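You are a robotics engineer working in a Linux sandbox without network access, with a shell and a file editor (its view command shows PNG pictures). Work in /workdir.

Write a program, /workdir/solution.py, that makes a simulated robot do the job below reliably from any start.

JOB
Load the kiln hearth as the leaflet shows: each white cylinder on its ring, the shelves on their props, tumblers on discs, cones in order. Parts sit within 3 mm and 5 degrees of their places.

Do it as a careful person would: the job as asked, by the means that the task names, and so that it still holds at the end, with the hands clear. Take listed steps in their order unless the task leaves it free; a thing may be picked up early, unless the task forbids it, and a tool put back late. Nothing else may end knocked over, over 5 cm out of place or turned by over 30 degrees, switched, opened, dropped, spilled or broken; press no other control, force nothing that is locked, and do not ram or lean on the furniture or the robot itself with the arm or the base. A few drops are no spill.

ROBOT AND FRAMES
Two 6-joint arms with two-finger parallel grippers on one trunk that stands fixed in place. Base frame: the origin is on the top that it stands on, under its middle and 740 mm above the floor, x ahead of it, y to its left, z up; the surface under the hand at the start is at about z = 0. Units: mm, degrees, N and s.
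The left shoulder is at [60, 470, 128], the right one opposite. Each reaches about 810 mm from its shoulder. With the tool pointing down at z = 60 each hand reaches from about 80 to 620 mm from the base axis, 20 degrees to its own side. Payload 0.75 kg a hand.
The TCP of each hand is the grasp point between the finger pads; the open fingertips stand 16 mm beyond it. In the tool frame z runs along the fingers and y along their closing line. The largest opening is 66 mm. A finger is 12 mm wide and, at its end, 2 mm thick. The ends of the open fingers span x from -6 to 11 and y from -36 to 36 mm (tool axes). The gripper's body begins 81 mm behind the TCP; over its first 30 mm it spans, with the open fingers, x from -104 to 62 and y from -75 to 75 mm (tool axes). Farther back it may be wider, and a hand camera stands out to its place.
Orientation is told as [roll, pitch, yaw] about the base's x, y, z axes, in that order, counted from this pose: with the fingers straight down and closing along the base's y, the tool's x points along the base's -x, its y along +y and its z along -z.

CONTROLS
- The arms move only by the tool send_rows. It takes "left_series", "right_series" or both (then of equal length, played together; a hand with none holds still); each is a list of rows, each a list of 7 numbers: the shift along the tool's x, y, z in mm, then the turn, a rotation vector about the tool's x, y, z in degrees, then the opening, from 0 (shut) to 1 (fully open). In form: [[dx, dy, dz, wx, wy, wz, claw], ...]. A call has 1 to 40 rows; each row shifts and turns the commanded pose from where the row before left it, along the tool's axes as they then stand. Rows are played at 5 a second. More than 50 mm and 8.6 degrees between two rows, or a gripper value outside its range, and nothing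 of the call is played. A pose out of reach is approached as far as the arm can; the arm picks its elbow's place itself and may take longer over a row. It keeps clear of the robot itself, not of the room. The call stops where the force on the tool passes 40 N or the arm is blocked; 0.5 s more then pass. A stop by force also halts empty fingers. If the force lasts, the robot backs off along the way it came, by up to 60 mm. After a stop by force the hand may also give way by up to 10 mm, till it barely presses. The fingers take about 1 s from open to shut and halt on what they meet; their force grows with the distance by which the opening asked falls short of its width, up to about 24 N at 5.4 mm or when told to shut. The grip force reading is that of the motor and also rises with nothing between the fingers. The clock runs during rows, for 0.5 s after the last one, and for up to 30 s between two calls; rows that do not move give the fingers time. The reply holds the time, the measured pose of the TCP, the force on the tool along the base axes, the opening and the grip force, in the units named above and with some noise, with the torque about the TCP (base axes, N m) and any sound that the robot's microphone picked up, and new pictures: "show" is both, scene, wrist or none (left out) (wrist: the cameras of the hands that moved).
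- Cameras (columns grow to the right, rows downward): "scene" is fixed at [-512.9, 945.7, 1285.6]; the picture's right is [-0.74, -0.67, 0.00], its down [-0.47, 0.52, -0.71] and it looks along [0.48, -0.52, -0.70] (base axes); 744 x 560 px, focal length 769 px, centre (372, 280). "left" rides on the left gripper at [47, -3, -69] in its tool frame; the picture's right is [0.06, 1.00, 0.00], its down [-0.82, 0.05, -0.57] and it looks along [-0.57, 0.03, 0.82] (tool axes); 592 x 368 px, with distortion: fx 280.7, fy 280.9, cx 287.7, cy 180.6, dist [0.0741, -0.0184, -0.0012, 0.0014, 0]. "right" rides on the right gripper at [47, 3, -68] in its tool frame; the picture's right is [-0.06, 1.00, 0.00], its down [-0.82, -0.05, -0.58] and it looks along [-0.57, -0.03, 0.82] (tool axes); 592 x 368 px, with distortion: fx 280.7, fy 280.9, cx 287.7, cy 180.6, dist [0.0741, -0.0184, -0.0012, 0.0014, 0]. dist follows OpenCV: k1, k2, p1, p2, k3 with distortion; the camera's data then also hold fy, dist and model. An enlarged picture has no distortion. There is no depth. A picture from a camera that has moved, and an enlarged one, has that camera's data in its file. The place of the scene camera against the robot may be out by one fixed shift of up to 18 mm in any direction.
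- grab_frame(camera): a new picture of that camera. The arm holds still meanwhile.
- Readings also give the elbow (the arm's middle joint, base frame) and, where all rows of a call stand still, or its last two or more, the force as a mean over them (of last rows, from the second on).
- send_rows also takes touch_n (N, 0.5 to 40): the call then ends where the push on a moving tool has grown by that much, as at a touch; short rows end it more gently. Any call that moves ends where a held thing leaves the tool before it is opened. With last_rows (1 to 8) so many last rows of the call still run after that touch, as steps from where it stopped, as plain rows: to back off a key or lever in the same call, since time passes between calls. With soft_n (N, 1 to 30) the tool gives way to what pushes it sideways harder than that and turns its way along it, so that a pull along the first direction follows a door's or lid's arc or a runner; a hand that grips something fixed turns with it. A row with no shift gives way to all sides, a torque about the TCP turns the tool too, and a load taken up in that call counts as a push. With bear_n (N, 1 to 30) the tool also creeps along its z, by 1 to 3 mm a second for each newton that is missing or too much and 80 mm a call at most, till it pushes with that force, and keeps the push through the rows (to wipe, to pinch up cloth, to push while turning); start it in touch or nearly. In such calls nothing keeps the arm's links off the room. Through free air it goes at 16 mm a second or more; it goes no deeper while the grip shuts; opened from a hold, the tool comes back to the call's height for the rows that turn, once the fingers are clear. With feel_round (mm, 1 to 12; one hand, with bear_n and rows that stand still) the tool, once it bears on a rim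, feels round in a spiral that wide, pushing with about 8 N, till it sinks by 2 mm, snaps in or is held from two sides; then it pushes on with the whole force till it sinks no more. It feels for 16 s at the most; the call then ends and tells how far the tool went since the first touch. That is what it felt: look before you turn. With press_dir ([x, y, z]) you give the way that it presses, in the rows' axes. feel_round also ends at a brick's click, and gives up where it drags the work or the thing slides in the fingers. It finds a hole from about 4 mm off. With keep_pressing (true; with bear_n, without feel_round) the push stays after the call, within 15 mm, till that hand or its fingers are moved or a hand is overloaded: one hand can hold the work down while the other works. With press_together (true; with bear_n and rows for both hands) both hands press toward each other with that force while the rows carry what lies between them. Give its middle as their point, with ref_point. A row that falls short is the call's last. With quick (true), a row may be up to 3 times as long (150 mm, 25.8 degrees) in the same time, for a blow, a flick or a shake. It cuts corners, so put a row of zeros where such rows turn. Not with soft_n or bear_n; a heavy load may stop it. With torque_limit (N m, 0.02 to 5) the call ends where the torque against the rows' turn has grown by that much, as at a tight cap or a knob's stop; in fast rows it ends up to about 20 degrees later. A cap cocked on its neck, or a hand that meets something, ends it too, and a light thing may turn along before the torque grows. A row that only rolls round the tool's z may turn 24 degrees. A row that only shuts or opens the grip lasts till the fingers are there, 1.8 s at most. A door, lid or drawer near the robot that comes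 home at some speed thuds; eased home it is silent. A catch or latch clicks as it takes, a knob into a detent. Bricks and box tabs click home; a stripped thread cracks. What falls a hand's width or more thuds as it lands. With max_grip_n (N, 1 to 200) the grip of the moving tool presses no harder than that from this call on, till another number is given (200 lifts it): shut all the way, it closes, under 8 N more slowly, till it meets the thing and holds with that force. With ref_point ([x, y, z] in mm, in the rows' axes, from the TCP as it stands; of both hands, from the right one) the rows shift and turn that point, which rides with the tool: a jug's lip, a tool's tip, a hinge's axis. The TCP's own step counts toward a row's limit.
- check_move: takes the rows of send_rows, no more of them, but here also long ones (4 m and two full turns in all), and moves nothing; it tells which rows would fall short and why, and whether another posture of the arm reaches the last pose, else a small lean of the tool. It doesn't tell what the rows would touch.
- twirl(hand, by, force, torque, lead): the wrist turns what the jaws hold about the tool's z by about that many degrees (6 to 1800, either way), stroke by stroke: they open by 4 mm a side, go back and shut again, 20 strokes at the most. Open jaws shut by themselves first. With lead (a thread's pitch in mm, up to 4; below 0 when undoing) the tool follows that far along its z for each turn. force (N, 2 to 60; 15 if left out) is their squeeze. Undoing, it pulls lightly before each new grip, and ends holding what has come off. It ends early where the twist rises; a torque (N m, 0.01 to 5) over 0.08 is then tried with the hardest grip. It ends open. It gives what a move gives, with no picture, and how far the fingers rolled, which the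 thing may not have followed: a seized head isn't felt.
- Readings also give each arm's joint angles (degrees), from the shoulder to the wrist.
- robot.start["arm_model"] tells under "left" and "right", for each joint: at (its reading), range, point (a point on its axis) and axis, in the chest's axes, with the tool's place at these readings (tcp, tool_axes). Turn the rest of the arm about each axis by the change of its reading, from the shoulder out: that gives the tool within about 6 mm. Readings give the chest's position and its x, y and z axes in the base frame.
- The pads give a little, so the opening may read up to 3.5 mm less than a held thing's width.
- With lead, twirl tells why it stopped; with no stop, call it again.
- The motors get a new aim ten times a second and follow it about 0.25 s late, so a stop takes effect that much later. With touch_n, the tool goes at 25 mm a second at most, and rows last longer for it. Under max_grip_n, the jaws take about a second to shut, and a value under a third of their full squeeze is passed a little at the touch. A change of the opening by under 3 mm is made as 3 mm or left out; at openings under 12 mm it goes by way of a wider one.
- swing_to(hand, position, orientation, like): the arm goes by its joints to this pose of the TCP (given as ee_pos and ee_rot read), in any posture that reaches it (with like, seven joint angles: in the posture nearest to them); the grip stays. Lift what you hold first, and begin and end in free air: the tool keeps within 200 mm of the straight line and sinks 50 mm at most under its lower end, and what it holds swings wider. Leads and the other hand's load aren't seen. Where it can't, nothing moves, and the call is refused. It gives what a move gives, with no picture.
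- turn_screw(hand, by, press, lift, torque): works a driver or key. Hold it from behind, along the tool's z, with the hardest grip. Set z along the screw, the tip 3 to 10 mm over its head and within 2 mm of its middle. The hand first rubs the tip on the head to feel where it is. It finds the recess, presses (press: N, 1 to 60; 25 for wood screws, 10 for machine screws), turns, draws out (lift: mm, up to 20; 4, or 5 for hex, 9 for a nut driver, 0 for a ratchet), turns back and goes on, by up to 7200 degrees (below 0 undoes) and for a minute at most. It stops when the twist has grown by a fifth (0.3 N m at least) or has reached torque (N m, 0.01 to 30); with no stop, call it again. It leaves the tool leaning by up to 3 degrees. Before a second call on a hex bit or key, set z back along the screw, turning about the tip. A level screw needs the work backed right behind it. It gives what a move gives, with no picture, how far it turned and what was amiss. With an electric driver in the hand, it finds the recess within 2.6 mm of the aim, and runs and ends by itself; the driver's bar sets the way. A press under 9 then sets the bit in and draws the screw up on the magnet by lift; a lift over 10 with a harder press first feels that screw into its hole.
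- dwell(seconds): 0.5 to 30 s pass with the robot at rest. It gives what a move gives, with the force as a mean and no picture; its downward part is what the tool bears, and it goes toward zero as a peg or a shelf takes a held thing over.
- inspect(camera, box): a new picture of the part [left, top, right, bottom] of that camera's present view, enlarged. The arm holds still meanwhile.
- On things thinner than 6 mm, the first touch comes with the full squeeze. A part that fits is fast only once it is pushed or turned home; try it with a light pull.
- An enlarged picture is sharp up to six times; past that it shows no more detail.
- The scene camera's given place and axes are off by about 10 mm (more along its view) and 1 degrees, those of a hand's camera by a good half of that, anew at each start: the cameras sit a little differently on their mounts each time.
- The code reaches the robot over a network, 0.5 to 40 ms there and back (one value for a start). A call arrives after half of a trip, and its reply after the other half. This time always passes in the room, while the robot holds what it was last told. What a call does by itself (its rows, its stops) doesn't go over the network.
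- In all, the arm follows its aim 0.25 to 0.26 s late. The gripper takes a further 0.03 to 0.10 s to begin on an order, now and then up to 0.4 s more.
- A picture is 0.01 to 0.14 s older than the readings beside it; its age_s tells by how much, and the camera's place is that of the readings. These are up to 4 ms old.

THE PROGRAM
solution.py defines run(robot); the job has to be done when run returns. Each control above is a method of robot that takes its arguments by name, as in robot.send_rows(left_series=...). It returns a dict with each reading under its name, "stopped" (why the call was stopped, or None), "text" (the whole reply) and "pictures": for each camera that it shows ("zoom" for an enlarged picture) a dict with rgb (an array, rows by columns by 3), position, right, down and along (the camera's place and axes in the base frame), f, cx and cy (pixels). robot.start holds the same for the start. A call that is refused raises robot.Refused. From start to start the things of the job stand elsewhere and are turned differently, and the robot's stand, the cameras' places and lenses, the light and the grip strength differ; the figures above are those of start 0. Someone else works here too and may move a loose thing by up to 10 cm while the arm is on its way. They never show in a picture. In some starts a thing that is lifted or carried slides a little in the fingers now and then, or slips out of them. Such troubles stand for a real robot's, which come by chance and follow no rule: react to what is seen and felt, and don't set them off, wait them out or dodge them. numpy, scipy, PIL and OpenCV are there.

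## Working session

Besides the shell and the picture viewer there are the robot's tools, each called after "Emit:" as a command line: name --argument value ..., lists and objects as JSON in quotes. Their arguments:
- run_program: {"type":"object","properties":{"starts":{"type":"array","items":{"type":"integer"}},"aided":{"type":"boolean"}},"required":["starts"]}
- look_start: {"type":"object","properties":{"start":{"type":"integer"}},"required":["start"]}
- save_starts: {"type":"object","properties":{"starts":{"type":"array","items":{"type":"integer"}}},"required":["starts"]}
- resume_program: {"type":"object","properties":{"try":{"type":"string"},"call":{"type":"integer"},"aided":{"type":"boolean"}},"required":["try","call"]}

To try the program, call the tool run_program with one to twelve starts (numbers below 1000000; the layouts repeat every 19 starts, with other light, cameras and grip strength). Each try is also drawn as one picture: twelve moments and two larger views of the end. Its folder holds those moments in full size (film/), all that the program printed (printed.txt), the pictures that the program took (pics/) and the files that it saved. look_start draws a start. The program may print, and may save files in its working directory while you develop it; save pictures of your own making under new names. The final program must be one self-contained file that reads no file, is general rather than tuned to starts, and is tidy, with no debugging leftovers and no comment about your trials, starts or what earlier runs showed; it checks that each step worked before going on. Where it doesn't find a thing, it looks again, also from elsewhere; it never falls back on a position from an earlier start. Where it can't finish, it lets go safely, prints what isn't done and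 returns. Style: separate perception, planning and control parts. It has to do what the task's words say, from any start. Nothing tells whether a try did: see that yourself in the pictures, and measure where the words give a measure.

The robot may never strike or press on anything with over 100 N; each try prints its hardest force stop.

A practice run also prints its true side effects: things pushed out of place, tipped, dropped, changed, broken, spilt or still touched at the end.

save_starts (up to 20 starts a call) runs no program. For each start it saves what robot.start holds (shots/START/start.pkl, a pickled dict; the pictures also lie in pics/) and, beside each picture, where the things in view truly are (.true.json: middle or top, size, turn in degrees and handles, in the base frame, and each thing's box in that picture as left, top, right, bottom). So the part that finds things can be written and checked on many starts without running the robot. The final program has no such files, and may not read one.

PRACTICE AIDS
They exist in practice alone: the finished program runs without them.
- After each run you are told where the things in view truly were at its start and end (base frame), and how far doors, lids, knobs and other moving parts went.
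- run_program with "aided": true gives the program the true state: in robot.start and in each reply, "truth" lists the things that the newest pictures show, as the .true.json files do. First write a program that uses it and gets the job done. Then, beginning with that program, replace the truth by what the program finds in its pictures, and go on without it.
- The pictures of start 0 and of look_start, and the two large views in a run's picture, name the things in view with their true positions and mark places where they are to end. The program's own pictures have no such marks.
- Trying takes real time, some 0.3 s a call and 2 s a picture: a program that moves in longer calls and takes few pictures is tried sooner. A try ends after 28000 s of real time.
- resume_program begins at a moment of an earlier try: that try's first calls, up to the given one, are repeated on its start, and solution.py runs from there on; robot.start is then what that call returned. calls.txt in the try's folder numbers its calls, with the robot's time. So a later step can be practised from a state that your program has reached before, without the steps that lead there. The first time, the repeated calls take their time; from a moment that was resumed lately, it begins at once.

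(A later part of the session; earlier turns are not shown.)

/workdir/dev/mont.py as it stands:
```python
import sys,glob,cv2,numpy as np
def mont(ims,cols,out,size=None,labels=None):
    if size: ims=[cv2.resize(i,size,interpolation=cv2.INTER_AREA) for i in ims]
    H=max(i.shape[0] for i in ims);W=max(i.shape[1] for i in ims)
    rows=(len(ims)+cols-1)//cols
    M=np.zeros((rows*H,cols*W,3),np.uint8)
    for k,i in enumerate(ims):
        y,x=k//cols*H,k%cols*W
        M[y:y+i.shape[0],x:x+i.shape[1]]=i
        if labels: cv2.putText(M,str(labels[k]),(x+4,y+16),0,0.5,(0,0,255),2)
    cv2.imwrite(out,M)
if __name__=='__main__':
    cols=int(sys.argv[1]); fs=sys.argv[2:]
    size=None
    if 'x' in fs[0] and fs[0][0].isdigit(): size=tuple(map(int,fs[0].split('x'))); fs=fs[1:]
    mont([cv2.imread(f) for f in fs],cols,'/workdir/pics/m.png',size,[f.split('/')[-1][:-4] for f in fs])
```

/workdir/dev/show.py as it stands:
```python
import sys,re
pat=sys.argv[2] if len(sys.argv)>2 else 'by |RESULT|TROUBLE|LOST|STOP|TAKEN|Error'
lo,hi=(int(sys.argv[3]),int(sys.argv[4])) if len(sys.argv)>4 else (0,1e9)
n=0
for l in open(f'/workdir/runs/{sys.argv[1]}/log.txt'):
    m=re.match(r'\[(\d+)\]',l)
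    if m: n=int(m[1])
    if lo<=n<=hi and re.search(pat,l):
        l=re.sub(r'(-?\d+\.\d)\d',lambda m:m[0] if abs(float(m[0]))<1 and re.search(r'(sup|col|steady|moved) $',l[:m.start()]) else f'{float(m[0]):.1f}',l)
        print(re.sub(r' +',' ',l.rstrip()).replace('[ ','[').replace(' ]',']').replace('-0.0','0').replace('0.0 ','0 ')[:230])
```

Emit:
run_program --starts '[124,113,96,107,100]'

```text
start 124: the program ran to its end; ended at 1285 s after 1101 calls; force stops 0; side effects: none; picture: runs/034_start124/film.png
truly, at the start (base frame, mm): kiln hearth middle [343.0, 90.0, 23.0], turned -92.0 degrees; shelf prop middle [239.0, 598.0, 38.0], turned -9.0 degrees; shelf prop middle [142.0, 357.0, 38.0], turned 80.0 degrees; shelf prop middle [296.0, 253.0, 47.0], turned -86.0 degrees; shelf prop middle [200.0, 126.0, 38.0], turned 173.0 degrees; narrow porcelain cylinder middle [300.0, -294.0, 39.0], turned -6.0 degrees; medium porcelain cylinder middle [174.0, -356.0, 27.0], turned 143.0 degrees; wide porcelain cylinder middle [414.0, -390.0, 24.0], turned -5.0 degrees; kiln shelf middle [462.0, 375.0, 22.0], turned -90.0 degrees; firing disc middle [99.0, -184.0, 4.0], turned 47.0 degrees; dipped tumbler middle [456.0, -211.0, 35.0], turned -26.0 degrees; kiln shelf middle [372.0, 375.0, 22.0], turned -90.0 degrees; firing disc middle [252.0, -385.0, 4.0], turned -86.0 degrees; dipped tumbler middle [382.0, -212.0, 35.0], turned -90.0 degrees; cone plaque middle [242.0, -137.0, 16.0], turned -90.0 degrees; witness cone middle [367.0, -59.0, 27.0], turned -176.0 degrees
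truly, at the end (base frame, mm): kiln hearth middle [343.0, 90.0, 23.0], turned -92.0 degrees; shelf prop middle [318.0, 185.0, 79.0], turned -92.0 degrees; shelf prop middle [405.0, 181.0, 79.0], turned -92.0 degrees; shelf prop middle [398.0, -6.0, 79.0], turned -92.0 degrees; shelf prop middle [312.0, -3.0, 79.0], turned -92.0 degrees; narrow porcelain cylinder middle [317.0, 130.0, 76.0], turned -34.0 degrees; medium porcelain cylinder middle [314.0, 55.0, 73.0], turned -11.0 degrees; wide porcelain cylinder middle [401.0, 87.0, 70.0], turned -103.0 degrees; kiln shelf middle [316.0, 91.0, 121.0], turned -92.0 degrees; firing disc middle [400.0, 31.0, 130.0], turned -21.0 degrees; dipped tumbler middle [403.0, 143.0, 160.0], turned -56.0 degrees; kiln shelf middle [401.0, 88.0, 121.0], turned 88.0 degrees; firing disc middle [403.0, 143.0, 130.0], turned -52.0 degrees; dipped tumbler middle [399.0, 31.0, 160.0], turned 165.0 degrees; cone plaque middle [317.0, 130.0, 133.0], turned -92.0 degrees; witness cone middle [367.0, -60.0, 27.0], turned -176.0 degrees
>ST.get('cap',2100) or len(job.planner.failures)>12: raise RuntimeError('dev cap')
                                                                 ^^^^^^^^^^^^^^^^^^^^^^^^^^^^^
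RuntimeError: dev cap

loaded 15

start 113: the program ran to its end; ended at 1572 s after 1439 calls; force stops 0; side effects: none; picture: runs/034_start113/film.png
truly, at the start (base frame, mm): kiln hearth middle [361.0, 38.0, 23.0], turned -88.0 degrees; shelf prop middle [288.0, 403.0, 47.0], turned 37.0 degrees; shelf prop middle [239.0, 539.0, 38.0], turned -16.0 degrees; shelf prop middle [278.0, 210.0, 47.0], turned 117.0 degrees; shelf prop middle [171.0, 288.0, 38.0], turned -133.0 degrees; narrow porcelain cylinder middle [178.0, -205.0, 30.0], turned -2.0 degrees; medium porcelain cylinder middle [254.0, -141.0, 36.0], turned -117.0 degrees; wide porcelain cylinder middle [469.0, -156.0, 33.0], turned -18.0 degrees; kiln shelf middle [462.0, 325.0, 22.0], turned -90.0 degrees; firing disc middle [75.0, -253.0, 4.0], turned -136.0 degrees; dipped tumbler middle [464.0, -259.0, 35.0], turned 118.0 degrees; kiln shelf middle [372.0, 325.0, 22.0], turned -90.0 degrees; firing disc middle [263.0, -415.0, 9.0], turned -165.0 degrees; dipped tumbler middle [382.0, -262.0, 35.0], turned -90.0 degrees; cone plaque middle [360.0, -478.0, 7.0], turned 118.0 degrees; witness cone middle [507.0, -462.0, 30.0], turned -139.0 degrees
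truly, at the end (base frame, mm): kiln hearth middle [361.0, 38.0, 23.0], turned -88.0 degrees; shelf prop middle [423.0, -54.0, 79.0], turned 93.0 degrees; shelf prop middle [330.0, 130.0, 79.0], turned -87.0 degrees; shelf prop middle [338.0, -57.0, 79.0], turned -87.0 degrees; shelf prop middle [416.0, 134.0, 79.0], turned 92.0 degrees; narrow porcelain cylinder middle [332.0, 77.0, 76.0], turned -45.0 degrees; medium porcelain cylinder middle [335.0, 3.0, 73.0], turned -176.0 degrees; wide porcelain cylinder middle [420.0, 42.0, 70.0], turned -19.0 degrees; kiln shelf middle [334.0, 36.0, 121.0], turned -87.0 degrees; firing disc middle [417.0, 95.0, 130.0], turned 100.0 degrees; dipped tumbler middle [418.0, 94.0, 160.0], turned 79.0 degrees; kiln shelf middle [420.0, 40.0, 121.0], turned -87.0 degrees; firing disc middle [422.0, -15.0, 130.0], turned -4.0 degrees; dipped tumbler middle [422.0, -15.0, 160.0], turned -147.0 degrees; cone plaque middle [333.0, 76.0, 133.0], turned -87.0 degrees; witness cone middle [330.0, 111.0, 161.0], turned 33.0 degrees
loaded 18

start 96: the program ran to its end; ended at 1221 s after 1097 calls; force stops 0; side effects: none; picture: runs/034_start96/film.png
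truly, at the start (base frame, mm): kiln hearth middle [280.0, -113.0, 23.0], turned -93.0 degrees; shelf prop middle [249.0, 270.0, 47.0], turned -126.0 degrees; shelf prop middle [102.0, 160.0, 38.0], turned -15.0 degrees; shelf prop middle [181.0, 171.0, 47.0], turned -72.0 degrees; shelf prop middle [94.0, 255.0, 38.0], turned 10.0 degrees; narrow porcelain cylinder middle [109.0, -598.0, 30.0], turned -173.0 degrees; medium porcelain cylinder middle [592.0, -568.0, 27.0], turned 4.0 degrees; wide porcelain cylinder middle [255.0, -451.0, 33.0], turned 5.0 degrees; kiln shelf middle [412.0, 175.0, 22.0], turned -90.0 degrees; firing disc middle [62.0, -321.0, 4.0], turned -156.0 degrees; dipped tumbler middle [344.0, -351.0, 35.0], turned -169.0 degrees; kiln shelf middle [322.0, 175.0, 22.0], turned -90.0 degrees; firing disc middle [501.0, -464.0, 4.0], turned 176.0 degrees; dipped tumbler middle [332.0, -412.0, 35.0], turned -90.0 degrees; cone plaque middle [253.0, -347.0, 16.0], turned -66.0 degrees; witness cone middle [361.0, -587.0, 2.0], turned -175.0 degrees
truly, at the end (base frame, mm): kiln hearth middle [280.0, -113.0, 23.0], turned -93.0 degrees; shelf prop middle [247.0, -205.0, 79.0], turned -93.0 degrees; shelf prop middle [257.0, -17.0, 79.0], turned 87.0 degrees; shelf prop middle [333.0, -210.0, 79.0], turned -94.0 degrees; shelf prop middle [343.0, -21.0, 79.0], turned 87.0 degrees; narrow porcelain cylinder middle [255.0, -70.0, 76.0], turned 160.0 degrees; medium porcelain cylinder middle [250.0, -145.0, 73.0], turned 133.0 degrees; wide porcelain cylinder middle [337.0, -116.0, 70.0], turned -69.0 degrees; kiln shelf middle [339.0, -117.0, 121.0], turned -93.0 degrees; firing disc middle [335.0, -172.0, 130.0], turned 133.0 degrees; dipped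 tumbler middle [342.0, -61.0, 160.0], turned -173.0 degrees; kiln shelf middle [253.0, -112.0, 121.0], turned 87.0 degrees; firing disc middle [342.0, -62.0, 130.0], turned -85.0 degrees; dipped tumbler middle [336.0, -171.0, 160.0], turned -64.0 degrees; cone plaque middle [254.0, -71.0, 133.0], turned -93.0 degrees; witness cone middle [258.0, -38.0, 161.0], turned -92.0 degrees
loaded 18

start 107: the program ran to its end; ended at 1136 s after 1018 calls; force stops 0; side effects: none; picture: runs/034_start107/film.png
truly, at the start (base frame, mm): kiln hearth middle [341.0, 12.0, 23.0], turned -91.0 degrees; shelf prop middle [263.0, 452.0, 47.0], turned -45.0 degrees; shelf prop middle [281.0, 296.0, 47.0], turned 73.0 degrees; shelf prop middle [165.0, 154.0, 38.0], turned 52.0 degrees; narrow porcelain cylinder middle [405.0, -358.0, 39.0], turned -171.0 degrees; medium porcelain cylinder middle [443.0, -238.0, 36.0], turned 168.0 degrees; wide porcelain cylinder middle [562.0, -410.0, 24.0], turned 110.0 degrees; kiln shelf middle [462.0, 325.0, 22.0], turned -90.0 degrees; firing disc middle [524.0, -260.0, 9.0], turned -96.0 degrees; dipped tumbler middle [196.0, -249.0, 30.0], turned 104.0 degrees; kiln shelf middle [372.0, 325.0, 22.0], turned -90.0 degrees; firing disc middle [283.0, -189.0, 13.0], turned -9.0 degrees; dipped tumbler middle [382.0, -262.0, 35.0], turned -90.0 degrees; cone plaque middle [92.0, -244.0, 7.0], turned -83.0 degrees; witness cone middle [170.0, -175.0, 2.0], turned 103.0 degrees; witness cone middle [475.0, -315.0, 39.0], turned -159.0 degrees
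truly, at the end (base frame, mm): kiln hearth middle [341.0, 12.0, 23.0], turned -91.0 degrees; shelf prop middle [401.0, 104.0, 79.0], turned 89.0 degrees; shelf prop middle [396.0, -84.0, 79.0], turned 89.0 degrees; shelf prop middle [311.0, -82.0, 79.0], turned 89.0 degrees; shelf prop middle [315.0, 106.0, 79.0], turned -91.0 degrees; narrow porcelain cylinder middle [314.0, 52.0, 76.0], turned 176.0 degrees; medium porcelain cylinder middle [312.0, -21.0, 73.0], turned 121.0 degrees; wide porcelain cylinder middle [397.0, 10.0, 70.0], turned 159.0 degrees; kiln shelf middle [314.0, 12.0, 121.0], turned -91.0 degrees; firing disc middle [397.0, -45.0, 130.0], turned -54.0 degrees; dipped tumbler middle [399.0, 66.0, 160.0], turned -3.0 degrees; kiln shelf middle [399.0, 11.0, 121.0], turned -91.0 degrees; firing disc middle [400.0, 66.0, 130.0], turned -85.0 degrees; dipped tumbler middle [397.0, -44.0, 160.0], turned -115.0 degrees; cone plaque middle [315.0, 51.0, 133.0], turned -91.0 degrees; witness cone middle [319.0, 85.0, 161.0], turned -91.0 degrees
loaded 18

start 100: the program ran to its end; ended at 1532 s after 1335 calls; force stops 0; side effects: none; picture: runs/034_start100/film.png
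truly, at the start (base frame, mm): kiln hearth middle [340.0, 27.0, 23.0], turned -92.0 degrees; shelf prop middle [168.0, 243.0, 13.0], turned -117.0 degrees; shelf prop middle [272.0, 420.0, 47.0], turned 76.0 degrees; shelf prop middle [198.0, 537.0, 38.0], turned 162.0 degrees; shelf prop middle [298.0, 225.0, 47.0], turned 4.0 degrees; narrow porcelain cylinder middle [163.0, -167.0, 18.0], turned 88.0 degrees; medium porcelain cylinder middle [638.0, -259.0, 27.0], turned -88.0 degrees; wide porcelain cylinder middle [390.0, -154.0, 33.0], turned 0.0 degrees; kiln shelf middle [462.0, 325.0, 22.0], turned -90.0 degrees; firing disc middle [288.0, -216.0, 13.0], turned 31.0 degrees; dipped tumbler middle [567.0, -250.0, 26.0], turned -62.0 degrees; kiln shelf middle [372.0, 325.0, 22.0], turned -90.0 degrees; firing disc middle [442.0, -352.0, 13.0], turned 57.0 degrees; dipped tumbler middle [382.0, -262.0, 35.0], turned -90.0 degrees; cone plaque middle [96.0, -194.0, 7.0], turned -119.0 degrees; witness cone middle [411.0, -207.0, 39.0], turned 145.0 degrees
truly, at the end (base frame, mm): kiln hearth middle [340.0, 27.0, 23.0], turned -92.0 degrees; shelf prop middle [315.0, 121.0, 79.0], turned 88.0 degrees; shelf prop middle [395.0, -69.0, 79.0], turned 88.0 degrees; shelf prop middle [401.0, 120.0, 79.0], turned -92.0 degrees; shelf prop middle [309.0, -67.0, 79.0], turned 88.0 degrees; narrow porcelain cylinder middle [313.0, 68.0, 76.0], turned -65.0 degrees; medium porcelain cylinder middle [311.0, -5.0, 73.0], turned -16.0 degrees; wide porcelain cylinder middle [399.0, 26.0, 70.0], turned -38.0 degrees; kiln shelf middle [312.0, 27.0, 121.0], turned -92.0 degrees; firing disc middle [396.0, -29.0, 130.0], turned -55.0 degrees; dipped tumbler middle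 [401.0, 80.0, 160.0], turned -94.0 degrees; kiln shelf middle [398.0, 25.0, 121.0], turned -92.0 degrees; firing disc middle [399.0, 80.0, 130.0], turned 68.0 degrees; dipped tumbler middle [397.0, -29.0, 160.0], turned -20.0 degrees; cone plaque middle [313.0, 67.0, 133.0], turned -92.0 degrees; witness cone middle [312.0, 99.0, 161.0], turned 149.0 degrees
loaded 18
```

```bash
cd /workdir; N=2200 python dev/sum.py 034_start124 034_start113 034_start100
```

```text
034_start100 |122 ncyli R10 c18 relay . |150 ncyli R40=0.5/0.0 |189 wcyli R20=1.3/0.0 |231 mcyli R20 <237 medium cylinder is not where it should be> |253 mcyli R10=1.0/0.0 |294 rrprop L30=0.5/0.3 |335 frprop L20=0.7/0.0 |378 rlprop L20=0.7/0.1 |419 flprop L10 c17 relay <430 left arm stopped: held thing left tool> |452 flprop L9 c17 relay . |475 flprop L40=0.7/0.1 |523 rshel L15=0.2/0.1 |564 fshel L5=0.7/0.0 |599 ldisc R40=0.4/0.0 |646 rdisc R20=0.9/0.0 |693 gtumb R40=1.1/0.0 |742 btumb R20=2.1/0.0 |780 btumb R20=1.7/0.0 |819 plaq R17s-14 c30 relay . |848 plaq R20=1.7/0.0 |892 tile R10=1.8/0.3 |934 ycone R30=0.5/0.4 |978 pcone R30=3.1/0.2 |1019 pcone L0=3.9/6.5 |1060 pcone L0=4.9/8.1 |1100 pcone L0=0.2/0.3 |1137 pcone R29 relay |1151 pcone R40 c81 relay . |1175 pcone R0 c44 relay . |1198 pcone R43 c26 relay . |1223 pcone R20=0.3/0.2 <1293 FAULT plaque 2.39> |1293 plaq L0 =1.2/0.1 <1335 END 18 t=1532 cpu=145 mem=499> 

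034_start113 |216 ncyli R30=0.2/0.0 |252 wcyli R30=0.9/0.0 |293 mcyli R10=0.8/0.0 |327 rrprop L40 .=0.4/0.2 |388 frprop L20=0.7/0.3 |426 rlprop L10=0.8/0.0 |461 flprop L10=0.4/0.2 |508 rshel L20=0.6/0.1 |546 fshel L5=0.7/0.2 |578 ldisc R40=0.5/0.0 |613 rdisc R9=1.1/0.0 |655 gtumb R50=0.4/0.0 |696 btumb R30=1.6/0.0 |732 plaq R30 <750 right arm stopped: held thing left tool> |770 plaq R30=1.5/0.5 |809 tile R10=1.7/0.4 |847 ycone R40=0.7/0.8 |886 pcone R40=2.1/3.5 |930 pcone L0=0.9/1.4 |969 pcone R30 . . . <1094 purple cone can't be set down as it is held> . . <1165 FAULT plaque 1.49> <1165 FAULT yellow cone 2.94> <1165 FAULT pink cone 2.13> |1165 plaq[ycone] L10 relay . |1193 plaq[pcone] L10 relay . |1222 plaq L10=1.4/0.2 |1257 ycone L10=0.5/0.3 |1298 pcone L0=1.0/1.6 |1338 pcone R30=2.3/0.1 |1385 pcone L10=1.0/0.5 <1439 END 18 t=1572 cpu=138 mem=474> 

034_start124 |123 ncyli R40=0.6/0.0 |161 wcyli R30=0.7/0.0 |202 mcyli R20=1.1/0.0 |240 rrprop L20=0.6/0.0 |279 frprop L10=0.9/0.0 |313 rlprop L30 .=0.5/0.0 |372 flprop L21s7 c15=1.0/0.1 |428 rshel L5=0.7/0.2 |463 fshel L5=0.7/0.4 |498 ldisc R20 c19 relay . |528 ldisc L20=0.8/0.0 |570 rdisc R30=1.8/0.0 |608 gtumb R50=1.2/0.0 |663 btumb R30=1.2/0.0 |702 plaq[pcone] R0 relay . |732 plaq L20=2.6/0.0 |778 plaq L0=1.3/0.2 |814 tile R20=1.2/0.0 <857 NOTE no transfer> <876 NOTE no transfer> <891 NOTE no transfer> <906 NOTE no transfer> |925 ycone L17 <936 fingers did not close squarely on yellow cone> |938 ycone L17 <949 fingers did not close squarely on yellow cone> |951 ycone L28 <953 yellow cone is turned otherwise than it seemed> |954 ycone L17 <961 yellow cone is not where it should be> |977 ycone L14 <979 yellow cone is not where it should be> |999 ycone L18 <1001 yellow cone is turned otherwise than it seemed> |1002 ycone L20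 <1012 fingers did not close squarely on yellow cone> |1013 ycone L19 <1026 fingers did not close squarely on yellow cone> |1027 ycone L9 <1038 fingers did not close squarely on yellow cone> |1039 ycone L19 <1049 fingers did not close squarely on yellow cone> |1050 ycone L5 <1052 yellow cone is not where it should be> |1068 ycone L14 <1082 fingers did not close squarely on yellow cone> |1083 ycone L14 <1085 yellow cone is not where it should be> !!     if now()>ST.get('cap',2100) or len(job.planner.failures)>12: raise RuntimeError('dev cap') !! RuntimeError: dev cap <1101 END 15 t=1285 cpu=122 mem=504> 
```

```bash
cd /workdir; python dev/show.py 034_start124 '.' 850 1015 | cut -c1-220 | head -90; cat dev/v5.py; cat dev/v3.py
```

```text
[852] drift [0 -0.2 0.2 0 0 -0.1] sup 0.64 ev 158 scene [0.2 0 0] 0.8/588
[852] held steady 0.70/46 moved 0.83/50 [-0.1 -0.1 0.5 0 -0.1 -0.3]
[852] afar [-0.1 0 -0.1 0 0 -0.1] 0.7/16
[852] at goal [-0.3 -0.5 -0.4 -0.1 0.3 -0.1]
[857] drift [0.4 0.5 -0.3 -0.1 0.1 0.1] sup 0.73 ev 361 scene [0.4 -0.1 -0.3] 0.8/754
[857] sight [-0.7 -0.5 -0.2 0.1 -0.1 0.0] sup 0.66 ev 132
[857] RESULT tile 1.2 mm 0 deg
[857] CHECKPOINT t=993 cpu=87 mem=504
[857] NOTE no transfer
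[876] found yellow cone [380.6 563.6 3.7] tilt 85 sup 0.46 col 0.65
[876] NOTE no transfer
[891] found yellow cone [380.1 562.9 4.5] tilt 85 sup 0.46 col 0.65
[891] NOTE no transfer
[906] found yellow cone [342.4 637.6 31.4] tilt 35 sup 0.73 col 0.36
[906] NOTE no transfer
[925] found yellow cone [361.6 598.1 24.2] tilt 47 sup 0.67 col 0.52
[925] yellow cone: yellow cone at [361.6 598.1 26.5] by left tilt 17 skew 0 cost 3.4 final True to [316.9 163.3 161.]
[927] sight [-6.3 -3.5 -0.7 -3.2 10.9 -4.8] sup 0.64 ev 51
[929] sight [0.1 -0.3 0 0 0.4 0.4] sup 0.50 ev 38
[930] settled after 1 [1.0 -0.5 -0.7 -0.3 -0.3 0.1]
[932] sight [0.9 1.8 0.1 0.1 -1.3 0] sup 0.80 ev 64
[934] settled after 2 [0. 0.6 -0.3 0.2 0 -0.1]
[935] at grasp [-1.1 -0.6 -2.1 -0.4 0.1 0.2]
[936] gap 2.4 of 9.8 [-0.7 -0.5 -1.7 -0.4 0 0.2]
[936] TROUBLE the fingers did not close squarely on the yellow cone
[938] CHECKPOINT t=1072 cpu=106 mem=504
[938] yellow cone: yellow cone at [356.2 596.1 29.0] by left tilt 17 skew 0 cost 3.9 final True to [316.9 163.3 161.]
[940] sight [-1.1 -2.0 0 0 -0.3 -3.3] sup 0.65 ev 57
[942] sight [-1.3 -0.9 0 0.3 -0.1 -1.2] sup 0.67 ev 59
[944] settled after 2 [0 0.2 0.5 0.1 0.1 -0.2]
[946] sight [-0.1 -1.7 0.7 -5.6 -1.1 1.9] sup 0.48 ev 42
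[947] settled after 1 [-0.1 0.1 -0.8 0 0.2 -0.2]
[948] at grasp [0 -1.6 -0.5 -0.2 -0.1 -0.1]
[949] gap 1.6 of 8.2 [0 -1.1 -0.3 -0.2 -0.2 0.1]
[949] TROUBLE the fingers did not close squarely on the yellow cone
[951] CHECKPOINT t=1091 cpu=106 mem=504
[951] yellow cone: yellow cone at [353.7 591.5 28.1] by left tilt 28 skew 0 cost 3.8 final True to [316.9 163.3 161.]
[953] sight [-13.5 2.8 -0. -11.5 36.5 5.2] sup 0.72 ev 54
[953] TROUBLE the yellow cone is turned otherwise than it seemed
[954] CHECKPOINT t=1100 cpu=106 mem=504
[954] yellow cone: yellow cone at [340.1 594.2 30.9] by left tilt 17 skew 0 cost 1.7 final True to [316.9 163.3 161.]
[956] sight [0.8 2.7 0.1 14.9 -3.6 17.7] sup 0.67 ev 63
[958] sight [1.1 1.5 -0.1 10.1 -1.2 0.3] sup 0.65 ev 62
[959] settled after 1 [-0.2 -0.6 -0.4 -0.1 0 0.2]
[961] sight [-7.6 -3.5 -1.0 6.7 55.7 -170.6] sup 0.14 ev 6
[961] TROUBLE the yellow cone is not where it should be
[962] LOST the yellow cone is not where it should be
[977] found yellow cone [348.4 630.2 30.6] tilt 27 sup 0.66 col 0.48
[977] CHECKPOINT t=1124 cpu=108 mem=504
[977] yellow cone: yellow cone at [348.4 630.2 29.1] by left tilt 14 skew 0 cost 3.5 final True to [316.9 163.3 161.]
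[979] sight [0.9 1.2 0. -0.1 0 -2.5] sup 0.39 ev 29
[979] TROUBLE the yellow cone is not where it should be
[980] LOST the yellow cone is not where it should be
[999] found yellow cone [387.2 599.2 30.6] tilt 9 sup 0.52 col 0.50
[999] CHECKPOINT t=1143 cpu=112 mem=504
[999] yellow cone: yellow cone at [387.2 599.2 30.9] by left tilt 18 skew 0 cost 2.5 final True to [316.9 163.3 161.]
[1001] sight [0.5 8.5 -0.9 -3.2 8.1 -49.0] sup 0.48 ev 53
[1001] TROUBLE the yellow cone is turned otherwise than it seemed
[1002] CHECKPOINT t=1154 cpu=112 mem=504
[1002] yellow cone: yellow cone at [387.7 607.7 30.] by left tilt 20 skew 0 cost 3.4 final True to [316.9 163.3 161.]
[1004] sight [1.8 -1.1 0.1 -11.2 -4.0 -24.3] sup 0.78 ev 62
[1006] sight [0.2 0.8 0 -0.3 1.9 0.1] sup 0.59 ev 62
[1007] settled after 1 [0.3 0.2 -0.2 0.1 -0.1 -0.2]
[1009] sight [-0.1 0.4 0 0 0.3 0.7] sup 0.44 ev 33
[1010] settled after 1 [0 0.4 -0.2 -0.1 0.2 0.0]
[1011] at grasp [0.1 0.3 0.7 -0.1 -0.1 0]
[1012] gap 0 of 9.8 [0.3 0.6 0.9 -0.1 -0.2 -0.1]
[1012] TROUBLE the fingers did not close squarely on the yellow cone
[1013] CHECKPOINT t=1172 cpu=113 mem=504
[1013] yellow cone: yellow cone at [389.5 607.9 31.4] by left tilt 19 skew 0 cost 3.4 final True to [316.9 163.3 161.]
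[1015] sight [1.3 -0.8 0 -2.1 0.7 -1.1] sup 0.73 ev 56
"""crops round a base point from the run's own pictures: v5.py run x y z half lo hi"""
import sys,glob,json,os,cv2,numpy as np
run=f'/workdir/runs/{sys.argv[1]}'; P=np.array(list(map(float,sys.argv[2:5]))); half=float(sys.argv[5]); lo,hi=map(int,sys.argv[6:8]); ims=[]
for f in sorted(glob.glob(run+'/pics/*.json'),key=lambda f:int(os.path.basename(f).split('_')[0])):
    n=int(os.path.basename(f).split('_')[0])
    if not lo<=n<=hi: continue
    d=json.load(open(f)); R=np.column_stack([d['right'],d['down'],d['along']]); l=(P-np.array(d['position']))@R
    if l[2]<20: continue
    u,v=d['f']*l[:2]/l[2]+[d['cx'],d['cy']]; im=cv2.imread(f[:-4]+'png')
    if not(0<u<im.shape[1] and 0<v<im.shape[0]): continue
    s=130/(half*d['f']/l[2]); c=cv2.warpAffine(im,np.array([[s,0,130-s*u],[0,s,130-s*v]]),(260,260)); cv2.putText(c,str(n),(4,18),0,.6,(0,255,255),2); ims.append(c)
ims=ims[:24]; print(len(ims))
while len(ims)%6: ims.append(np.zeros_like(ims[0]))
cv2.imwrite('/workdir/pics/m.png',np.vstack([np.hstack(ims[i:i+6]) for i in range(0,len(ims),6)]))
"""v3 run n... : at each call n, the held view with cone+plaque overlay and the scene zoom"""
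from lib import *
from mont import mont
import sys,glob
run=glob.glob(f'/workdir/runs/{sys.argv[1]}*')[0]; ims=[]
def crop(v,pts,bodies,others,size=400,pad=0.6):
    u=v.project(pts)[0]; c=(u.min(0)+u.max(0))/2; h=np.ptp(u,axis=0).max()*pad; k=size/(2*h)
    A=np.array([[k,0,size/2-k*c[0]],[0,k,size/2-k*c[1]]])
    im=cv2.warpAffine(v.rgb[:,:,::-1],A,(size,size),flags=cv2.INTER_CUBIC); raw=im.copy()
    for b,col in zip(bodies,[(0,0,255),(255,0,0)]):
        for q in v.project(visible_edges(v,[b],[o for o in others+bodies if o is not b]).points)[0]:
            q=A@[*q,1]; cv2.circle(im,(int(q[0]*16),int(q[1]*16)),18,col,-1,cv2.LINE_AA,4)
    return [raw,im]
if __name__=='__main__':
  for n in sys.argv[2:]:
    V,B,O=load_snap(f'{run}/snap/{int(n):04d}_held.pkl'); V2,_,_=load_snap(f'{run}/snap/{int(n):04d}_drift.pkl')
    pl=[o for o in O if getattr(o,'kind',None) is PLAQUE][0]; O=[o for o in O if o is not pl and np.linalg.norm(o.position-pl.position)<100]
    ims+=crop(V[0],B[0].corners,[B[0],pl],O,pad=0.8)+crop(V2[1],B[0].corners,[B[0],pl],O,pad=0.7)
  mont(ims,4,'/workdir/pics/m.png')
```

```bash
cd /workdir; cat src/d2_finder.py
```

```text
# ======================================================================================================
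# Perception: finding the fixtures and the parts
# ======================================================================================================

WORKTOP = (np.array([340.0, 0.0]), 390.0, 760.0)   # the middle and the half sizes of the area to search
GRID = 3.0
SEARCH_ORDER = [[SHELF, DISC, GREEN, BLUE, *CONES, TILE], [WIDE, MEDIUM, NARROW, PROP], [PLAQUE]]


def balance_colours(views):
    """Take the commonest colour on the table, in the views of one camera, as its neutral grey."""
    grid = level_grid(*WORKTOP, 12)
    tints = np.vstack([view.tints(grid[view.sees(grid)]) + view.neutral for view in views])
    tints = tints[np.isfinite(tints[:, 0])]
    neutral = np.median(tints, 0)
    for width in (0.15, 0.08, 0.05, 0.05):
        neutral = np.average(tints, 0, np.exp(-(np.linalg.norm(tints - neutral, axis=1) / width) ** 4) + 1e-9)
    for view in views:
        view.neutral = neutral
    return neutral


def likeness(tints, kind):
    """How well colours match a kind's, whose saturation may vary with the light, from 0 to 1."""
    miss, spread = tints - kind.tint, 0.08 + kind.mottle
    paler = miss @ unit(kind.tint)
    square = (dot(miss, miss) - paler ** 2) / spread ** 2 + (paler / (spread + 0.25 * np.linalg.norm(kind.tint))) ** 2
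    return np.nan_to_num(np.exp(-0.5 * square), nan=0.7 if np.linalg.norm(kind.tint) < 0.4 else 0.1)


def colour_match(views, thing, others):
    """How well the pictures show the part's colour where it is supposed to be."""
    solid = thing.shape.solids[-1]
    points = transform(thing.pose, solid.centre + 0.7 * (solid.surface[::3] - solid.centre))
    tints = [view.tints(points[view.sees(points, others)]) for view in views]
    return likeness(np.vstack(tints), thing.kind).mean() if sum(map(len, tints)) else 0.0


def showing(views, body, others=(), most=8):
    """The views that show the body best."""
    points = transform(body.pose, body.shape.thinned(24).samples[:, :3])
    near = [view for view in views if view.contains(points).any()]
    worth = np.array([view.sees(points, others).mean() * (view.focal / np.linalg.norm(view.eye - body.position)) ** 0.5
                      for view in near])
    return [near[index] for index in np.argsort(-worth)[:most] if worth[index] > 0]


class Scan:
    """A shape's turns, tried at a patch of places in some views, and the evidence for each."""

    def __init__(self, shape, poses, places, step, views, coverage=1.0):
        middle = places.mean(0)
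        self.shape, self.step, self.views, self.weights = shape, step, views, (coverage + 0.7) ** -0.8
        self.poses, self.offsets = shifted(poses, middle), places - middle
        self.ratings = np.zeros((len(poses), len(places)))


def run_scans(views, scans):
    for view in views:
        for scan in scans:
            if view in scan.views:
                scan.ratings += scan.weights * rate_poses(view, scan.shape, scan.poses, scan.offsets, scan.step)
        for cell in [cell for cell in view.charts if cell == "powers" or cell < 4]:
            del view.charts[cell]


def patches(places, size):
    """The places' indices, grouped by their level and by squares of the size."""
    keys = np.floor(places / [size, size, 1]) @ [1, 1e3, 1e6]
    return [np.flatnonzero(keys == key) for key in np.unique(keys)]


def best_poses(scans, count, apart):
    """The best rated poses of the scans that lie apart from each other."""
    if not scans:
        return []
    poses = np.concatenate([shifted(scan.poses[scan.ratings.argmax(0)], scan.offsets) for scan in scans])
    ratings = np.concatenate([scan.ratings.max(0) for scan in scans])
    return [poses[column] for _, column in best_ratings(ratings[None], poses[:, :3, 3], count, apart)]


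def find_fixtures(views, wanted, hearth):
    """The level poses of large things, each given as its shape and the middle of the area where it may be."""
    poses = np.array([flat_pose(0, 0, 0, yaw) for yaw in np.arange(-12, 13, 3)])
    scans = []
    for shape, middle in wanted:
        grid, thin = level_grid(middle, 140, 220, 8.0), shape.thinned(180)
        near = showing(views, Body(shape, flat_pose(*middle)), most=24)
        scans.append([Scan(thin, poses, grid[patch], 8.0, near) for patch in patches(grid, 150)])
    run_scans(views, sum(scans, []))
    found = []
    for (shape, _), own in zip(wanted, scans):
        trials = [Body(shape, pose) for pose in best_poses(own, 4, 14)]
        fits = [register(showing(views, body, most=20), [body], body.position, (15, 15, 1, 0.2, 0.2, 3), 9, [hearth],
                         play=0.7) for body in trials]
        fit, body = max(zip(fits, trials), key=lambda pair: pair[0].merit)
        pose = fit.shift @ body.pose
        found.append((Body(shape, flat_pose(*pose[:2, 3], 0, yaw_of(pose))), fit))
    return found


def resting_places(grid, supports):
    """The points of a level grid, raised to the top of what lies there; both levels near an edge."""
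    places, covered = [], np.zeros(len(grid), bool)
    tops = [(transform(body.pose, solid.corners)[:, 2].max(), body, solid) for body in supports
            for solid in body.shape.solids if np.ptp(solid.corners, axis=0)[:2].min() > 28]
    for top, body, solid in sorted(tops, key=lambda entry: -entry[0]):
        inside = transform(inverse(body.pose), grid)
        inside[:, 2] = solid.centre[2]
        planes = solid.planes[np.abs(solid.planes[:, 2]) < 0.5]
        depth = (inside @ planes[:, :3].T + planes[:, 3]).max(1)
        places.append(grid[~covered & (depth < 5)] + Z * round(top))
        covered |= depth < -5
    return np.vstack([*places, grid[~covered]])


def busy(views, places):
    """Which places have edges near them in most views, unlike the bare table."""
    votes, seen = np.zeros(len(places)), np.zeros(len(places))
    for view in views:
        inside = np.flatnonzero(view.contains(places))
        if len(inside):
            pixels, depth = view.project(places[inside])
            edged = ((view.tensor[::2, ::2, 0] + view.tensor[::2, ::2, 2] * 1.0) * TENSOR_UNIT > FAINT_EDGE ** 2)
            free = cv2.distanceTransform((~edged).astype(np.uint8), cv2.DIST_L2, 3)
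            columns, rows = (pixels / 2).astype(int).T
            votes[inside] += 2 * free[rows, columns] * depth / view.focal < 30
            seen[inside] += 1
    return votes > 0.6 * seen


def rest_scans(views, kind, down, places, sights):
    """Scans for a kind lying with one direction down, at those places where its colour shows."""
    rest = kind.resting(down, 0, 0, 0, 0)
    extent = np.ptp(transform(rest, kind.shape.corners), axis=0)
    step = 2 * GRID if np.sort(extent)[1] > 40 else GRID
    stride = min(20, np.degrees(3 * step / extent[:2].max()))
    poses = np.array([kind.resting(down, 0, 0, 0, yaw) for yaw in kind.yaws(down, stride)])
    keep = np.all(np.round(places[:, :2] / GRID) % round(step / GRID) == 0, axis=1)
    places, sights = places[keep], sights[:, keep]
    if kind is SHELF and down is kind.rests[0]:
        racked = places[:, 2] == BOARD_TOP
        places, sights = places[racked] + Z * (SLAT_TOP - BOARD_TOP), sights[:, racked]
    votes, seen = np.zeros(len(places)), np.zeros(len(places))
    for view, sight in zip(views, sights):
        inside = np.flatnonzero(sight)
        inside = inside[view.contains(places[inside] + rest[:3, 3])]
        votes[inside] += likeness(view.tints(places[inside] + rest[:3, 3]), kind) > 0.2
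        seen[inside] += 1
    likely = votes > 0.3 * seen
    places, sights, thin = places[likely], sights[:, likely], kind.shape.thinned(100)
    scans = []
    for patch in patches(places, 100):
        if kind is SHELF:
            near = showing(views, Body(thin, shifted(rest, places[patch].mean(0))))
            scans.append(Scan(thin, poses, places[patch], step, near))
            continue
        shares = sights[:, patch].mean(1)
        chosen = [index for index in np.argsort(-shares) if shares[index] > 0.15]
        chosen = chosen[:np.searchsorted(np.cumsum(shares[chosen]), 4.5) + 1]
        scans.append(Scan(thin, poses, places[patch], step, [views[index] for index in chosen],
                          sights[chosen][:, patch].sum(0)))
    return scans


@dataclass
class Candidate:
    part: Part
    fit: Fit
    colour: float

    @property
    def credible(self):
        return self.fit.support > 0.45 and self.colour > 0.35 and self.fit.evidence > 25

    @property
    def plain(self):
        return self.credible and self.fit.support > 0.66


def examine(views, thing, others, reach=6.0, play=0.6):
    """Fit a part to the views: as it would lie on a level, or leaning if that fits clearly better."""
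    views = showing(views, thing, others)

    def fit_from(start, sink, lean):
        return register(views, [thing], thing.position, (8, 8, sink, lean, lean, 12), reach, others, start, play)

    fit = fit_from(np.eye(4), 1.5, 0.8)
    if fit.support > 0.17 and thing.kind is not SHELF:
        leaning = fit_from(fit.shift, 5, 10)
        if leaning.merit > fit.merit + 0.05 * fit.evidence:
            level = motion(twist_between(np.eye(4), leaning.shift, thing.position) * [1, 1, 0, 0, 0, 1], thing.position)
            fit = max(fit, fit_from(level, 1.5, 0.8), key=lambda f: f.merit)
            fit = leaning if leaning.merit > fit.merit + 0.05 * fit.evidence else fit
    found = part(thing.kind, fit.shift @ thing.pose)
    return Candidate(found, fit, colour_match(views, found, others) if views else 0.0)


def overlap(a, b, depth=4.0):
    """Whether two bodies reach into each other, or a part has sunk into a fixture."""
    if not isinstance(b, Part):
        return b.distance(a.position[None])[0] < -2 or b.distance(a.corners).min() < -8
    if np.linalg.norm(a.position - b.position) > a.shape.bounds[1] + b.shape.bounds[1] + 20:
        return False
    if {a.kind, b.kind} - {*CONES} == {PLAQUE} and abs(a.position[2] - b.position[2]) > 22:   # a cone in its socket
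        return False
    inner = [np.vstack([transform(body.pose, s.centre + (s.surface - s.centre) * share)
                        for s in body.shape.solids for share in (1.0, 0.5, 0.0)]) for body in (a, b)]
    thin = min(np.ptp(s.corners, axis=0).min() for body in (a, b) for s in body.shape.solids)
    return min(a.distance(inner[1]).min(), b.distance(inner[0]).min()) < -min(depth, 0.4 * thin)


def ranked_candidates(views, kind, scans, count, others):
    """Examine a kind's best rated poses till so many are plainly there or the tries are used up."""
    candidates = []
    for pose in best_poses(scans, 25 * count, 12):
        plain = [candidate.part for candidate in candidates if candidate.plain]
        if len(plain) >= count or len(candidates) >= 2 * count + 3:
            break
        if not any(overlap(part(kind, pose), body, 9.0) for body in plain):
            known = [*others, *plain]
            first = examine(views, part(kind, pose), known)
            rivals = [examine(views, twin, known, reach) for twin in twins(first.part, known) for reach in (3.0, 6.0)
                      if first.fit.support > 0.35]
            candidates.append(max([first, *rivals], key=lambda candidate: candidate.fit.merit))
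    return candidates


def best_explanation(views, candidates, missing, others):
    """The credible candidates that explain the most without reaching into each other."""
    chosen = []
    for candidate in sorted(candidates, key=lambda c: -c.fit.merit * c.colour):
        kind, known = candidate.part.kind, [*others, *(c.part for c in chosen)]
        if candidate.fit.support > 0.3 and sum(c.part.kind is kind for c in chosen) < missing[kind]:
            if not any(overlap(candidate.part, body) for body in known):
                if not candidate.plain:
                    candidate = examine(views, candidate.part, known, 3.0)
                if candidate.credible:
                    chosen.append(candidate)
    return chosen


def find_parts(views, missing, hints, grid, supports, others):
    """Look for the missing parts (a count for each kind) among the other bodies: as hinted, and over a grid of places.

    What is plainly seen in its usual way of lying is accepted first, which narrows the search for the rest.
    """
    places = resting_places(grid, supports)
    places = places[np.min([body.distance(places + 4 * Z) for body in others if body not in supports], axis=0) > 0]
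    places = places[busy(views, places + 10 * Z)]
    tall = [body for body in others if body.shape is LEAFLET]
    sights = np.array([view.open_to(places + 20 * Z, tall) for view in views])
    found, doubtful, lacking = [], [examine(views, hint, others) for hint in hints], dict(missing)
    for rank, group in itertools.product(range(max(len(kind.rests) for kind in missing)), SEARCH_ORDER):
        kinds = [kind for kind in group if lacking.get(kind) and rank < len(kind.rests)]
        if kinds:
            known = [*others, *(candidate.part for candidate in found)]
            free = np.all([c.part.distance(places + 4 * Z) > 3 for c in found] + [places[:, 2] >= 0], axis=0)
            scans = {kind: rest_scans(views, kind, kind.rests[rank], places[free], sights[:, free]) for kind in kinds}
            run_scans(views, sum(scans.values(), []))
            fresh = [c for kind in kinds for c in ranked_candidates(views, kind, scans[kind], lacking[kind], known)]
            chosen = best_explanation(views, doubtful + fresh, lacking, known)
            doubtful = [candidate for candidate in chosen if not candidate.plain]
            for candidate in chosen:
                if candidate.plain:
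                    found.append(candidate)
                    lacking[candidate.part.kind] -= 1
    return found + doubtful


def find_clutter(views, known, table):
    """Bodies for whatever else lies on the table: the space that is coloured, not grey, in every view of it."""
    step, levels = 10.0, (12, 28, 44, 60, 76)
    grid = level_grid(*WORKTOP, step)
    grid = grid[table.distance(grid - 20 * Z) < -9]
    points = np.vstack([grid + Z * level for level in levels])
    points = points[np.min([body.distance(points) for body in known], axis=0) > 10]
    votes, seen = np.zeros(len(points)), np.zeros(len(points))
    for view in views:
        explained = np.zeros(view.size[::-1], np.uint8)
        for corners in (transform(body.pose, solid.corners) for body in known for solid in body.shape.solids):
            pixels, depth = view.project(corners)
            if depth.min() > 10:
                cv2.fillConvexPoly(explained, cv2.convexHull(pixels.astype(np.int32)), 1)
        explained = cv2.dilate(explained, np.ones((9, 9), np.uint8))
        inside = np.flatnonzero(view.open_to(points, ()))
        pixels = view.project(points[inside])[0]
        on_table = table.distance(view.on_level(pixels, -20)) < 0
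        coloured = np.linalg.norm(np.nan_to_num(view.tints(points[inside])), axis=1) > 0.3
        counts = ~explained[tuple(pixels.astype(int).T[::-1])].astype(bool) & (on_table | ~coloured)
        votes[inside] += coloured & counts
        seen[inside] += counts
    points = points[(votes >= 2) & (votes > 0.85 * seen)]
    if len(points) < 2:
        return []
    groups = fcluster(linkage(points), 1.7 * step, "distance")
    cell = block((-step, -step, -16), (step, step, 12)).corners
    heaps = [points[groups == group] for group in np.unique(groups)]
    return [Body(solids_shape(Solid((heap[:, None] + cell).reshape(-1, 3))), np.eye(4))
            for heap in heaps if len(heap) >= 12 and heap[:, 2].min() <= levels[1]]
```

```bash
cd /workdir; cat src/b2_things.py
```

```text
# ======================================================================================================
# Models: the things of the job, and the leaflet's plan
# ======================================================================================================

HEARTH_TOP, POCKET_DEPTH = 46.0, 5.0
RINGS = {"wide": (31, 43, 0), "narrow": (21, -43, 40), "medium": (26, -43, -34)}
POCKETS = [(x, y) for x in (43, -43) for y in (94, -94)]
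BOARD_SIZE, BOARD_TOP, SLAT_TOP = (290, 260), 9.0, 17.0
SOCKETS, SOCKET_DEPTH, SOCKET_PLAY = (34, 0, -34), 9.0, 0.6
CONE_RADII = (10.4, 3.95)
TOLERANCE = np.array([3.0, 5.0])   # mm and degrees


def hearth_shape():
    """The hearth; its x points to the rear, its origin lies on the table under the plate's middle."""
    shape = Shape(3.0).add_box(rectangle(176, 250), 26, HEARTH_TOP, 0, (0, 1, 1))
    for radius, x, y in RINGS.values():
        shape.add_ring(radius, 1.8, x, y, HEARTH_TOP)
    for x, y in POCKETS:
        shape.add_recess(rectangle(58.5, 30.4, x, y), HEARTH_TOP, 0.5)
    shape.solids += [block((-90, -127, 0), (90, 127, 26)), block((-120, -50, 5), (-90, 50, 22))]
    return shape


def plaque_shape():
    shape = Shape(2.0).add_box(rectangle(29.7, 99.7), -7, 7)
    for y in SOCKETS:
        shape.add_recess(polygon(12.0, 3, 0, y), 6, 1.0)   # the lower edge of its bevel
    return shape


def tile_shape():
    shape = Shape(2.0).add_box(rectangle(33.8, 35.9), -35, -28.2, 1.2, (0.3, 0.3, 1), Shape.ROUND)
    shape.add_box(rectangle(7.1, 35.9), -28.2, -11, 1.2, (0, 0.3, 0), Shape.ROUND)
    return shape.add_box(rectangle(7.2, 35.9), -11, 19, 1.2, (0.7, 1, 1), Shape.ROUND)


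def shelf_shape():
    shape = Shape(4.0).add_box(rectangle(58, 226), -5, 5, (1, 0, 1))
    shape.samples[np.abs(shape.samples[:, 3]) > 0.5, 16] *= 3   # the short edges alone fix it lengthwise
    return shape


def cone_shape():
    base, top = (at_height(polygon(radius, 3), z) for radius, z in zip(CONE_RADII, (-30, 30)))
    return Shape(2.0).add_prism(base, top, 0, (0.7, 1, 1))


def board_shape(with_rack):
    shape = Shape(5.0).add_box(rectangle(*BOARD_SIZE), 0, BOARD_TOP, 0, (0.3, 0, 1))
    if with_rack:
        shape.add_box(rectangle(34, 124, -116, -60), BOARD_TOP, 17, 0, (0.3, 0, 1))
    else:
        for y in (80, -80):
            shape.add_box(rectangle(160, 12, 58, y), BOARD_TOP, SLAT_TOP, 0, (0, 0, 0.3))
    return shape


def leaflet_shape():
    """The leaflet on its stand; the origin is the middle of its lower edge."""
    side = np.array([[0, 0, 0], [188, 0, 0], [166, 0, 252]], float)
    shape = solids_shape(Solid(np.vstack([side + Y * 210, side - Y * 210])))
    corners = [side[0] + Y * 210, side[0] - Y * 210, side[2] - Y * 210, side[2] + Y * 210]
    face = unit(cross(corners[1] - corners[0], corners[2] - corners[1]))
    for start, end in zip(corners, corners[1:] + corners[:1]):
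        tangent = unit(end - start)
        shape.add_edge(along(start, end, 6.0), tangent, face, face, bright=cross(face, tangent))
    return shape


HEARTH = hearth_shape()
BOARDS = {1: board_shape(False), -1: board_shape(True)}
LEAFLET = leaflet_shape()
TABLETOP = Shape(8.0).add_box(rectangle(800, 1400), -30, 0, 0, (0, 0, 1))
WALLS = solids_shape(block((400, -900, 0), (600, 900, 1200)), block((-600, -900, 0), (600, -700, 1200)))
GROUND = Body(solids_shape(block((-2000, -2000, -100), (2000, 2000, 0))), np.eye(4))


@dataclass(eq=False)
class Kind:
    """A kind of part, in the frame in which it is loaded: z up, x to the hearth's rear."""
    name: str
    shape: Shape
    tint: tuple            # log(red / green) and log(blue / green), less those of the grey table
    turns: int             # it looks the same after 1 / turns of a turn about its z; 0 for a round part
    rests: tuple = (-Z,)   # the directions that can point down when it lies at rest, the usual one first
    flips: bool = False    # it looks the same upside down
    mottle: float = 0.0    # how far its tint varies from spot to spot

    @cached_property
    def symmetries(self):
        count = self.turns or 24
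        spins = [make_pose(turn(Z * 360 * i / count)) for i in range(count)]
        return np.array(spins + [spin @ make_pose(turn(X * 180)) for spin in spins if self.flips])

    @cached_property
    def mass_centre(self):
        corners = self.shape.corners
        grid = np.array(list(itertools.product(*np.linspace(corners.min(0), corners.max(0), 24).T)))
        return Z * grid[Body(self.shape, np.eye(4)).distance(grid) < 0.01, 2].mean()

    def resting(self, down, x, y, level, yaw):
        """The pose in which it lies on a level with the given direction down."""
        axis = cross(down, -Z) if abs(down[2]) < 0.999 else X
        rotation = turn(Z * yaw) @ turn(unit(axis) * angle_between(down, -Z))
        return make_pose(rotation, (x, y, level + (self.shape.corners @ down).max()))

    def yaws(self, down, step):
        """The yaws at which it looks different, when it lies with the given direction down."""
        same = sum(angle_between(symmetry[:3, :3] @ down, down) < 1 for symmetry in self.symmetries)
        return np.linspace(0, 360 / same, 1 if same > 6 else int(np.ceil(360 / same / step)), endpoint=False)


def leaning(towards, angle):
    """The direction that points down in a part that leans by the angle."""
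    return np.sin(np.radians(angle)) * towards - np.cos(np.radians(angle)) * Z


def cup(name, diameter, height, tint):
    return Kind(name, Cylinder(diameter / 2, height, 2.0, 1.8, 3.4, 7.0), tint, 0, (-Z, X, leaning(X, 15), Z))


def cone(name, tint):
    return Kind(name, cone_shape(), tint, 3, (-Z, unit([-60, 0, 3.22]), leaning(-X, 25), leaning(-X, 55)))


WHITE = (0.04, -0.02)
WIDE = cup("wide cylinder", 56, 48, WHITE)
MEDIUM = cup("medium cylinder", 46, 54, WHITE)
NARROW = cup("narrow cylinder", 36, 60, WHITE)
GREEN = cup("green tumbler", 42, 52, (-0.21, -0.15))
BLUE = cup("blue tumbler", 42, 52, (-0.24, 0.34))
PROP = Kind("prop", Shape().add_box(rectangle(54, 26), -37.5, 37.5, (1, 0, 1)), (0.21, -0.31), 2,
            (-Z, Y, leaning(Y, 22), leaning(X, 16), X), True)
SHELF = Kind("shelf", shelf_shape(), (0.04, -0.15), 2, (-Z, Z), True, 0.08)
DISC = Kind("disc", Cylinder(25.96, 8, 1.0, 1.0), (0.52, -0.31), 0, (-Z, Z, leaning(X, 15), leaning(X, 40)), True)
PLAQUE = Kind("plaque", plaque_shape(), (0.01, 0.02), 1, (-Z, X, -X, leaning(X, 18), leaning(-X, 18), Z))
TILE = Kind("tile", tile_shape(), (0.47, -0.18), 2, (-Z, unit([47.2, 0, 13.3]), leaning(Y, 15), leaning(X, 15), Y))
YELLOW = cone("yellow cone", (0.12, -0.76))
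PINK = cone("pink cone", (0.43, 0.11))
PURPLE = cone("purple cone", (0.22, 0.47))
CONES = [YELLOW, PINK, PURPLE]
KINDS = [WIDE, MEDIUM, NARROW, GREEN, BLUE, PROP, SHELF, DISC, PLAQUE, TILE, *CONES]
COUNTS = {kind: {PROP: 4, SHELF: 2, DISC: 2}.get(kind, 1) for kind in KINDS}


@dataclass(eq=False)
class Part(Body):
    """A body of a kind."""
    kind: Kind = None


def part(kind, pose):
    return Part(kind.shape, pose, kind)


def twins(thing, others):
    """A cone's mirror images in its faces share many edges with it; these are the ones that would rest better."""
    def oddness(pose):
        downs = -(pose @ thing.kind.symmetries)[:, 2, :3]
        lean = min(angle_between(downs, rest).min() for rest in thing.kind.rests[:2])
        sunk = -min(body.distance(transform(pose, thing.shape.corners)).min() for body in supports)
        return lean + 3 * max(sunk - 1, 0)

    if thing.kind not in CONES:
        return []
    supports = [GROUND, *(body for body in others if body.shape in (HEARTH, SHELF.shape, *BOARDS.values()))]
    foot, top = (np.array([-radius / 2, 0, z]) for radius, z in zip(CONE_RADII, (-30, 30)))
    images = thing.pose @ thing.kind.symmetries @ motion(np.append(np.zeros(3), 180 * unit(top - foot)), foot)
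    return [part(thing.kind, pose) for pose in images if oddness(pose) < oddness(thing.pose) - 2]


@dataclass(eq=False)
class Slot:
    """A place in the leaflet: its pose in the hearth's frame, and the places that it rests on."""
    name: str
    kind: Kind
    pose: np.ndarray
    bases: tuple = ()
    depth: float = 0.0   # of the recess that it goes into

    @property
    def level(self):
        return transform(self.pose, self.kind.shape.corners)[:, 2].min()


def leaflet_plan():
    """The places in the order of the leaflet's steps."""
    def slot(name, kind, x, y, level, bases=(), depth=0.0):
        return Slot(name, kind, kind.resting(-Z, x, y, level - depth, 0), tuple(bases), depth)

    def top(base):
        return transform(base.pose, base.kind.shape.corners)[:, 2].max()

    rows, sides = {"rear": 43, "front": -43}, {"left": 1, "right": -1}
    cups = [slot(kind.name, kind, *RINGS[ring][1:], HEARTH_TOP)
            for ring, kind in (("narrow", NARROW), ("wide", WIDE), ("medium", MEDIUM))]
    props = {(row, side): slot(f"{row} {side} prop", PROP, x, 94 * sides[side], HEARTH_TOP, (), POCKET_DEPTH)
             for side in ("right", "left") for row, x in rows.items()}
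    rear, front = (slot(f"{row} shelf", SHELF, x, 0, top(props[row, "left"]), [props[row, side] for side in sides])
                   for row, x in rows.items())
    discs = [slot(f"{side} disc", DISC, 43, 55 * sign, top(rear), [rear]) for side, sign in sides.items()]
    tumblers = [slot(kind.name, kind, *disc.pose[:2, 3], top(disc), [disc]) for kind, disc in zip((GREEN, BLUE), discs)]
    plaque = slot("plaque", PLAQUE, -43, 40, top(front), [front])
    tile = slot("tile", TILE, -43, -65, top(front), [front])
    cones = [slot(kind.name, kind, -43, 40 + y, top(plaque), [plaque], SOCKET_DEPTH)
             for kind, y in zip(CONES, SOCKETS)]
    return [*cups, *props.values(), rear, front, *discs, *tumblers, plaque, tile, *cones]


PLAN = leaflet_plan()
LEVELS = {kind: np.array([0, BOARD_TOP, SLAT_TOP, *(slot.level for slot in PLAN if slot.kind in (kind, WIDE, DISC))])
          for kind in KINDS}
LEVELS[SHELF] = LEVELS[SHELF][LEVELS[SHELF] != BOARD_TOP]   # on a board, the shelves lie on its slats
```

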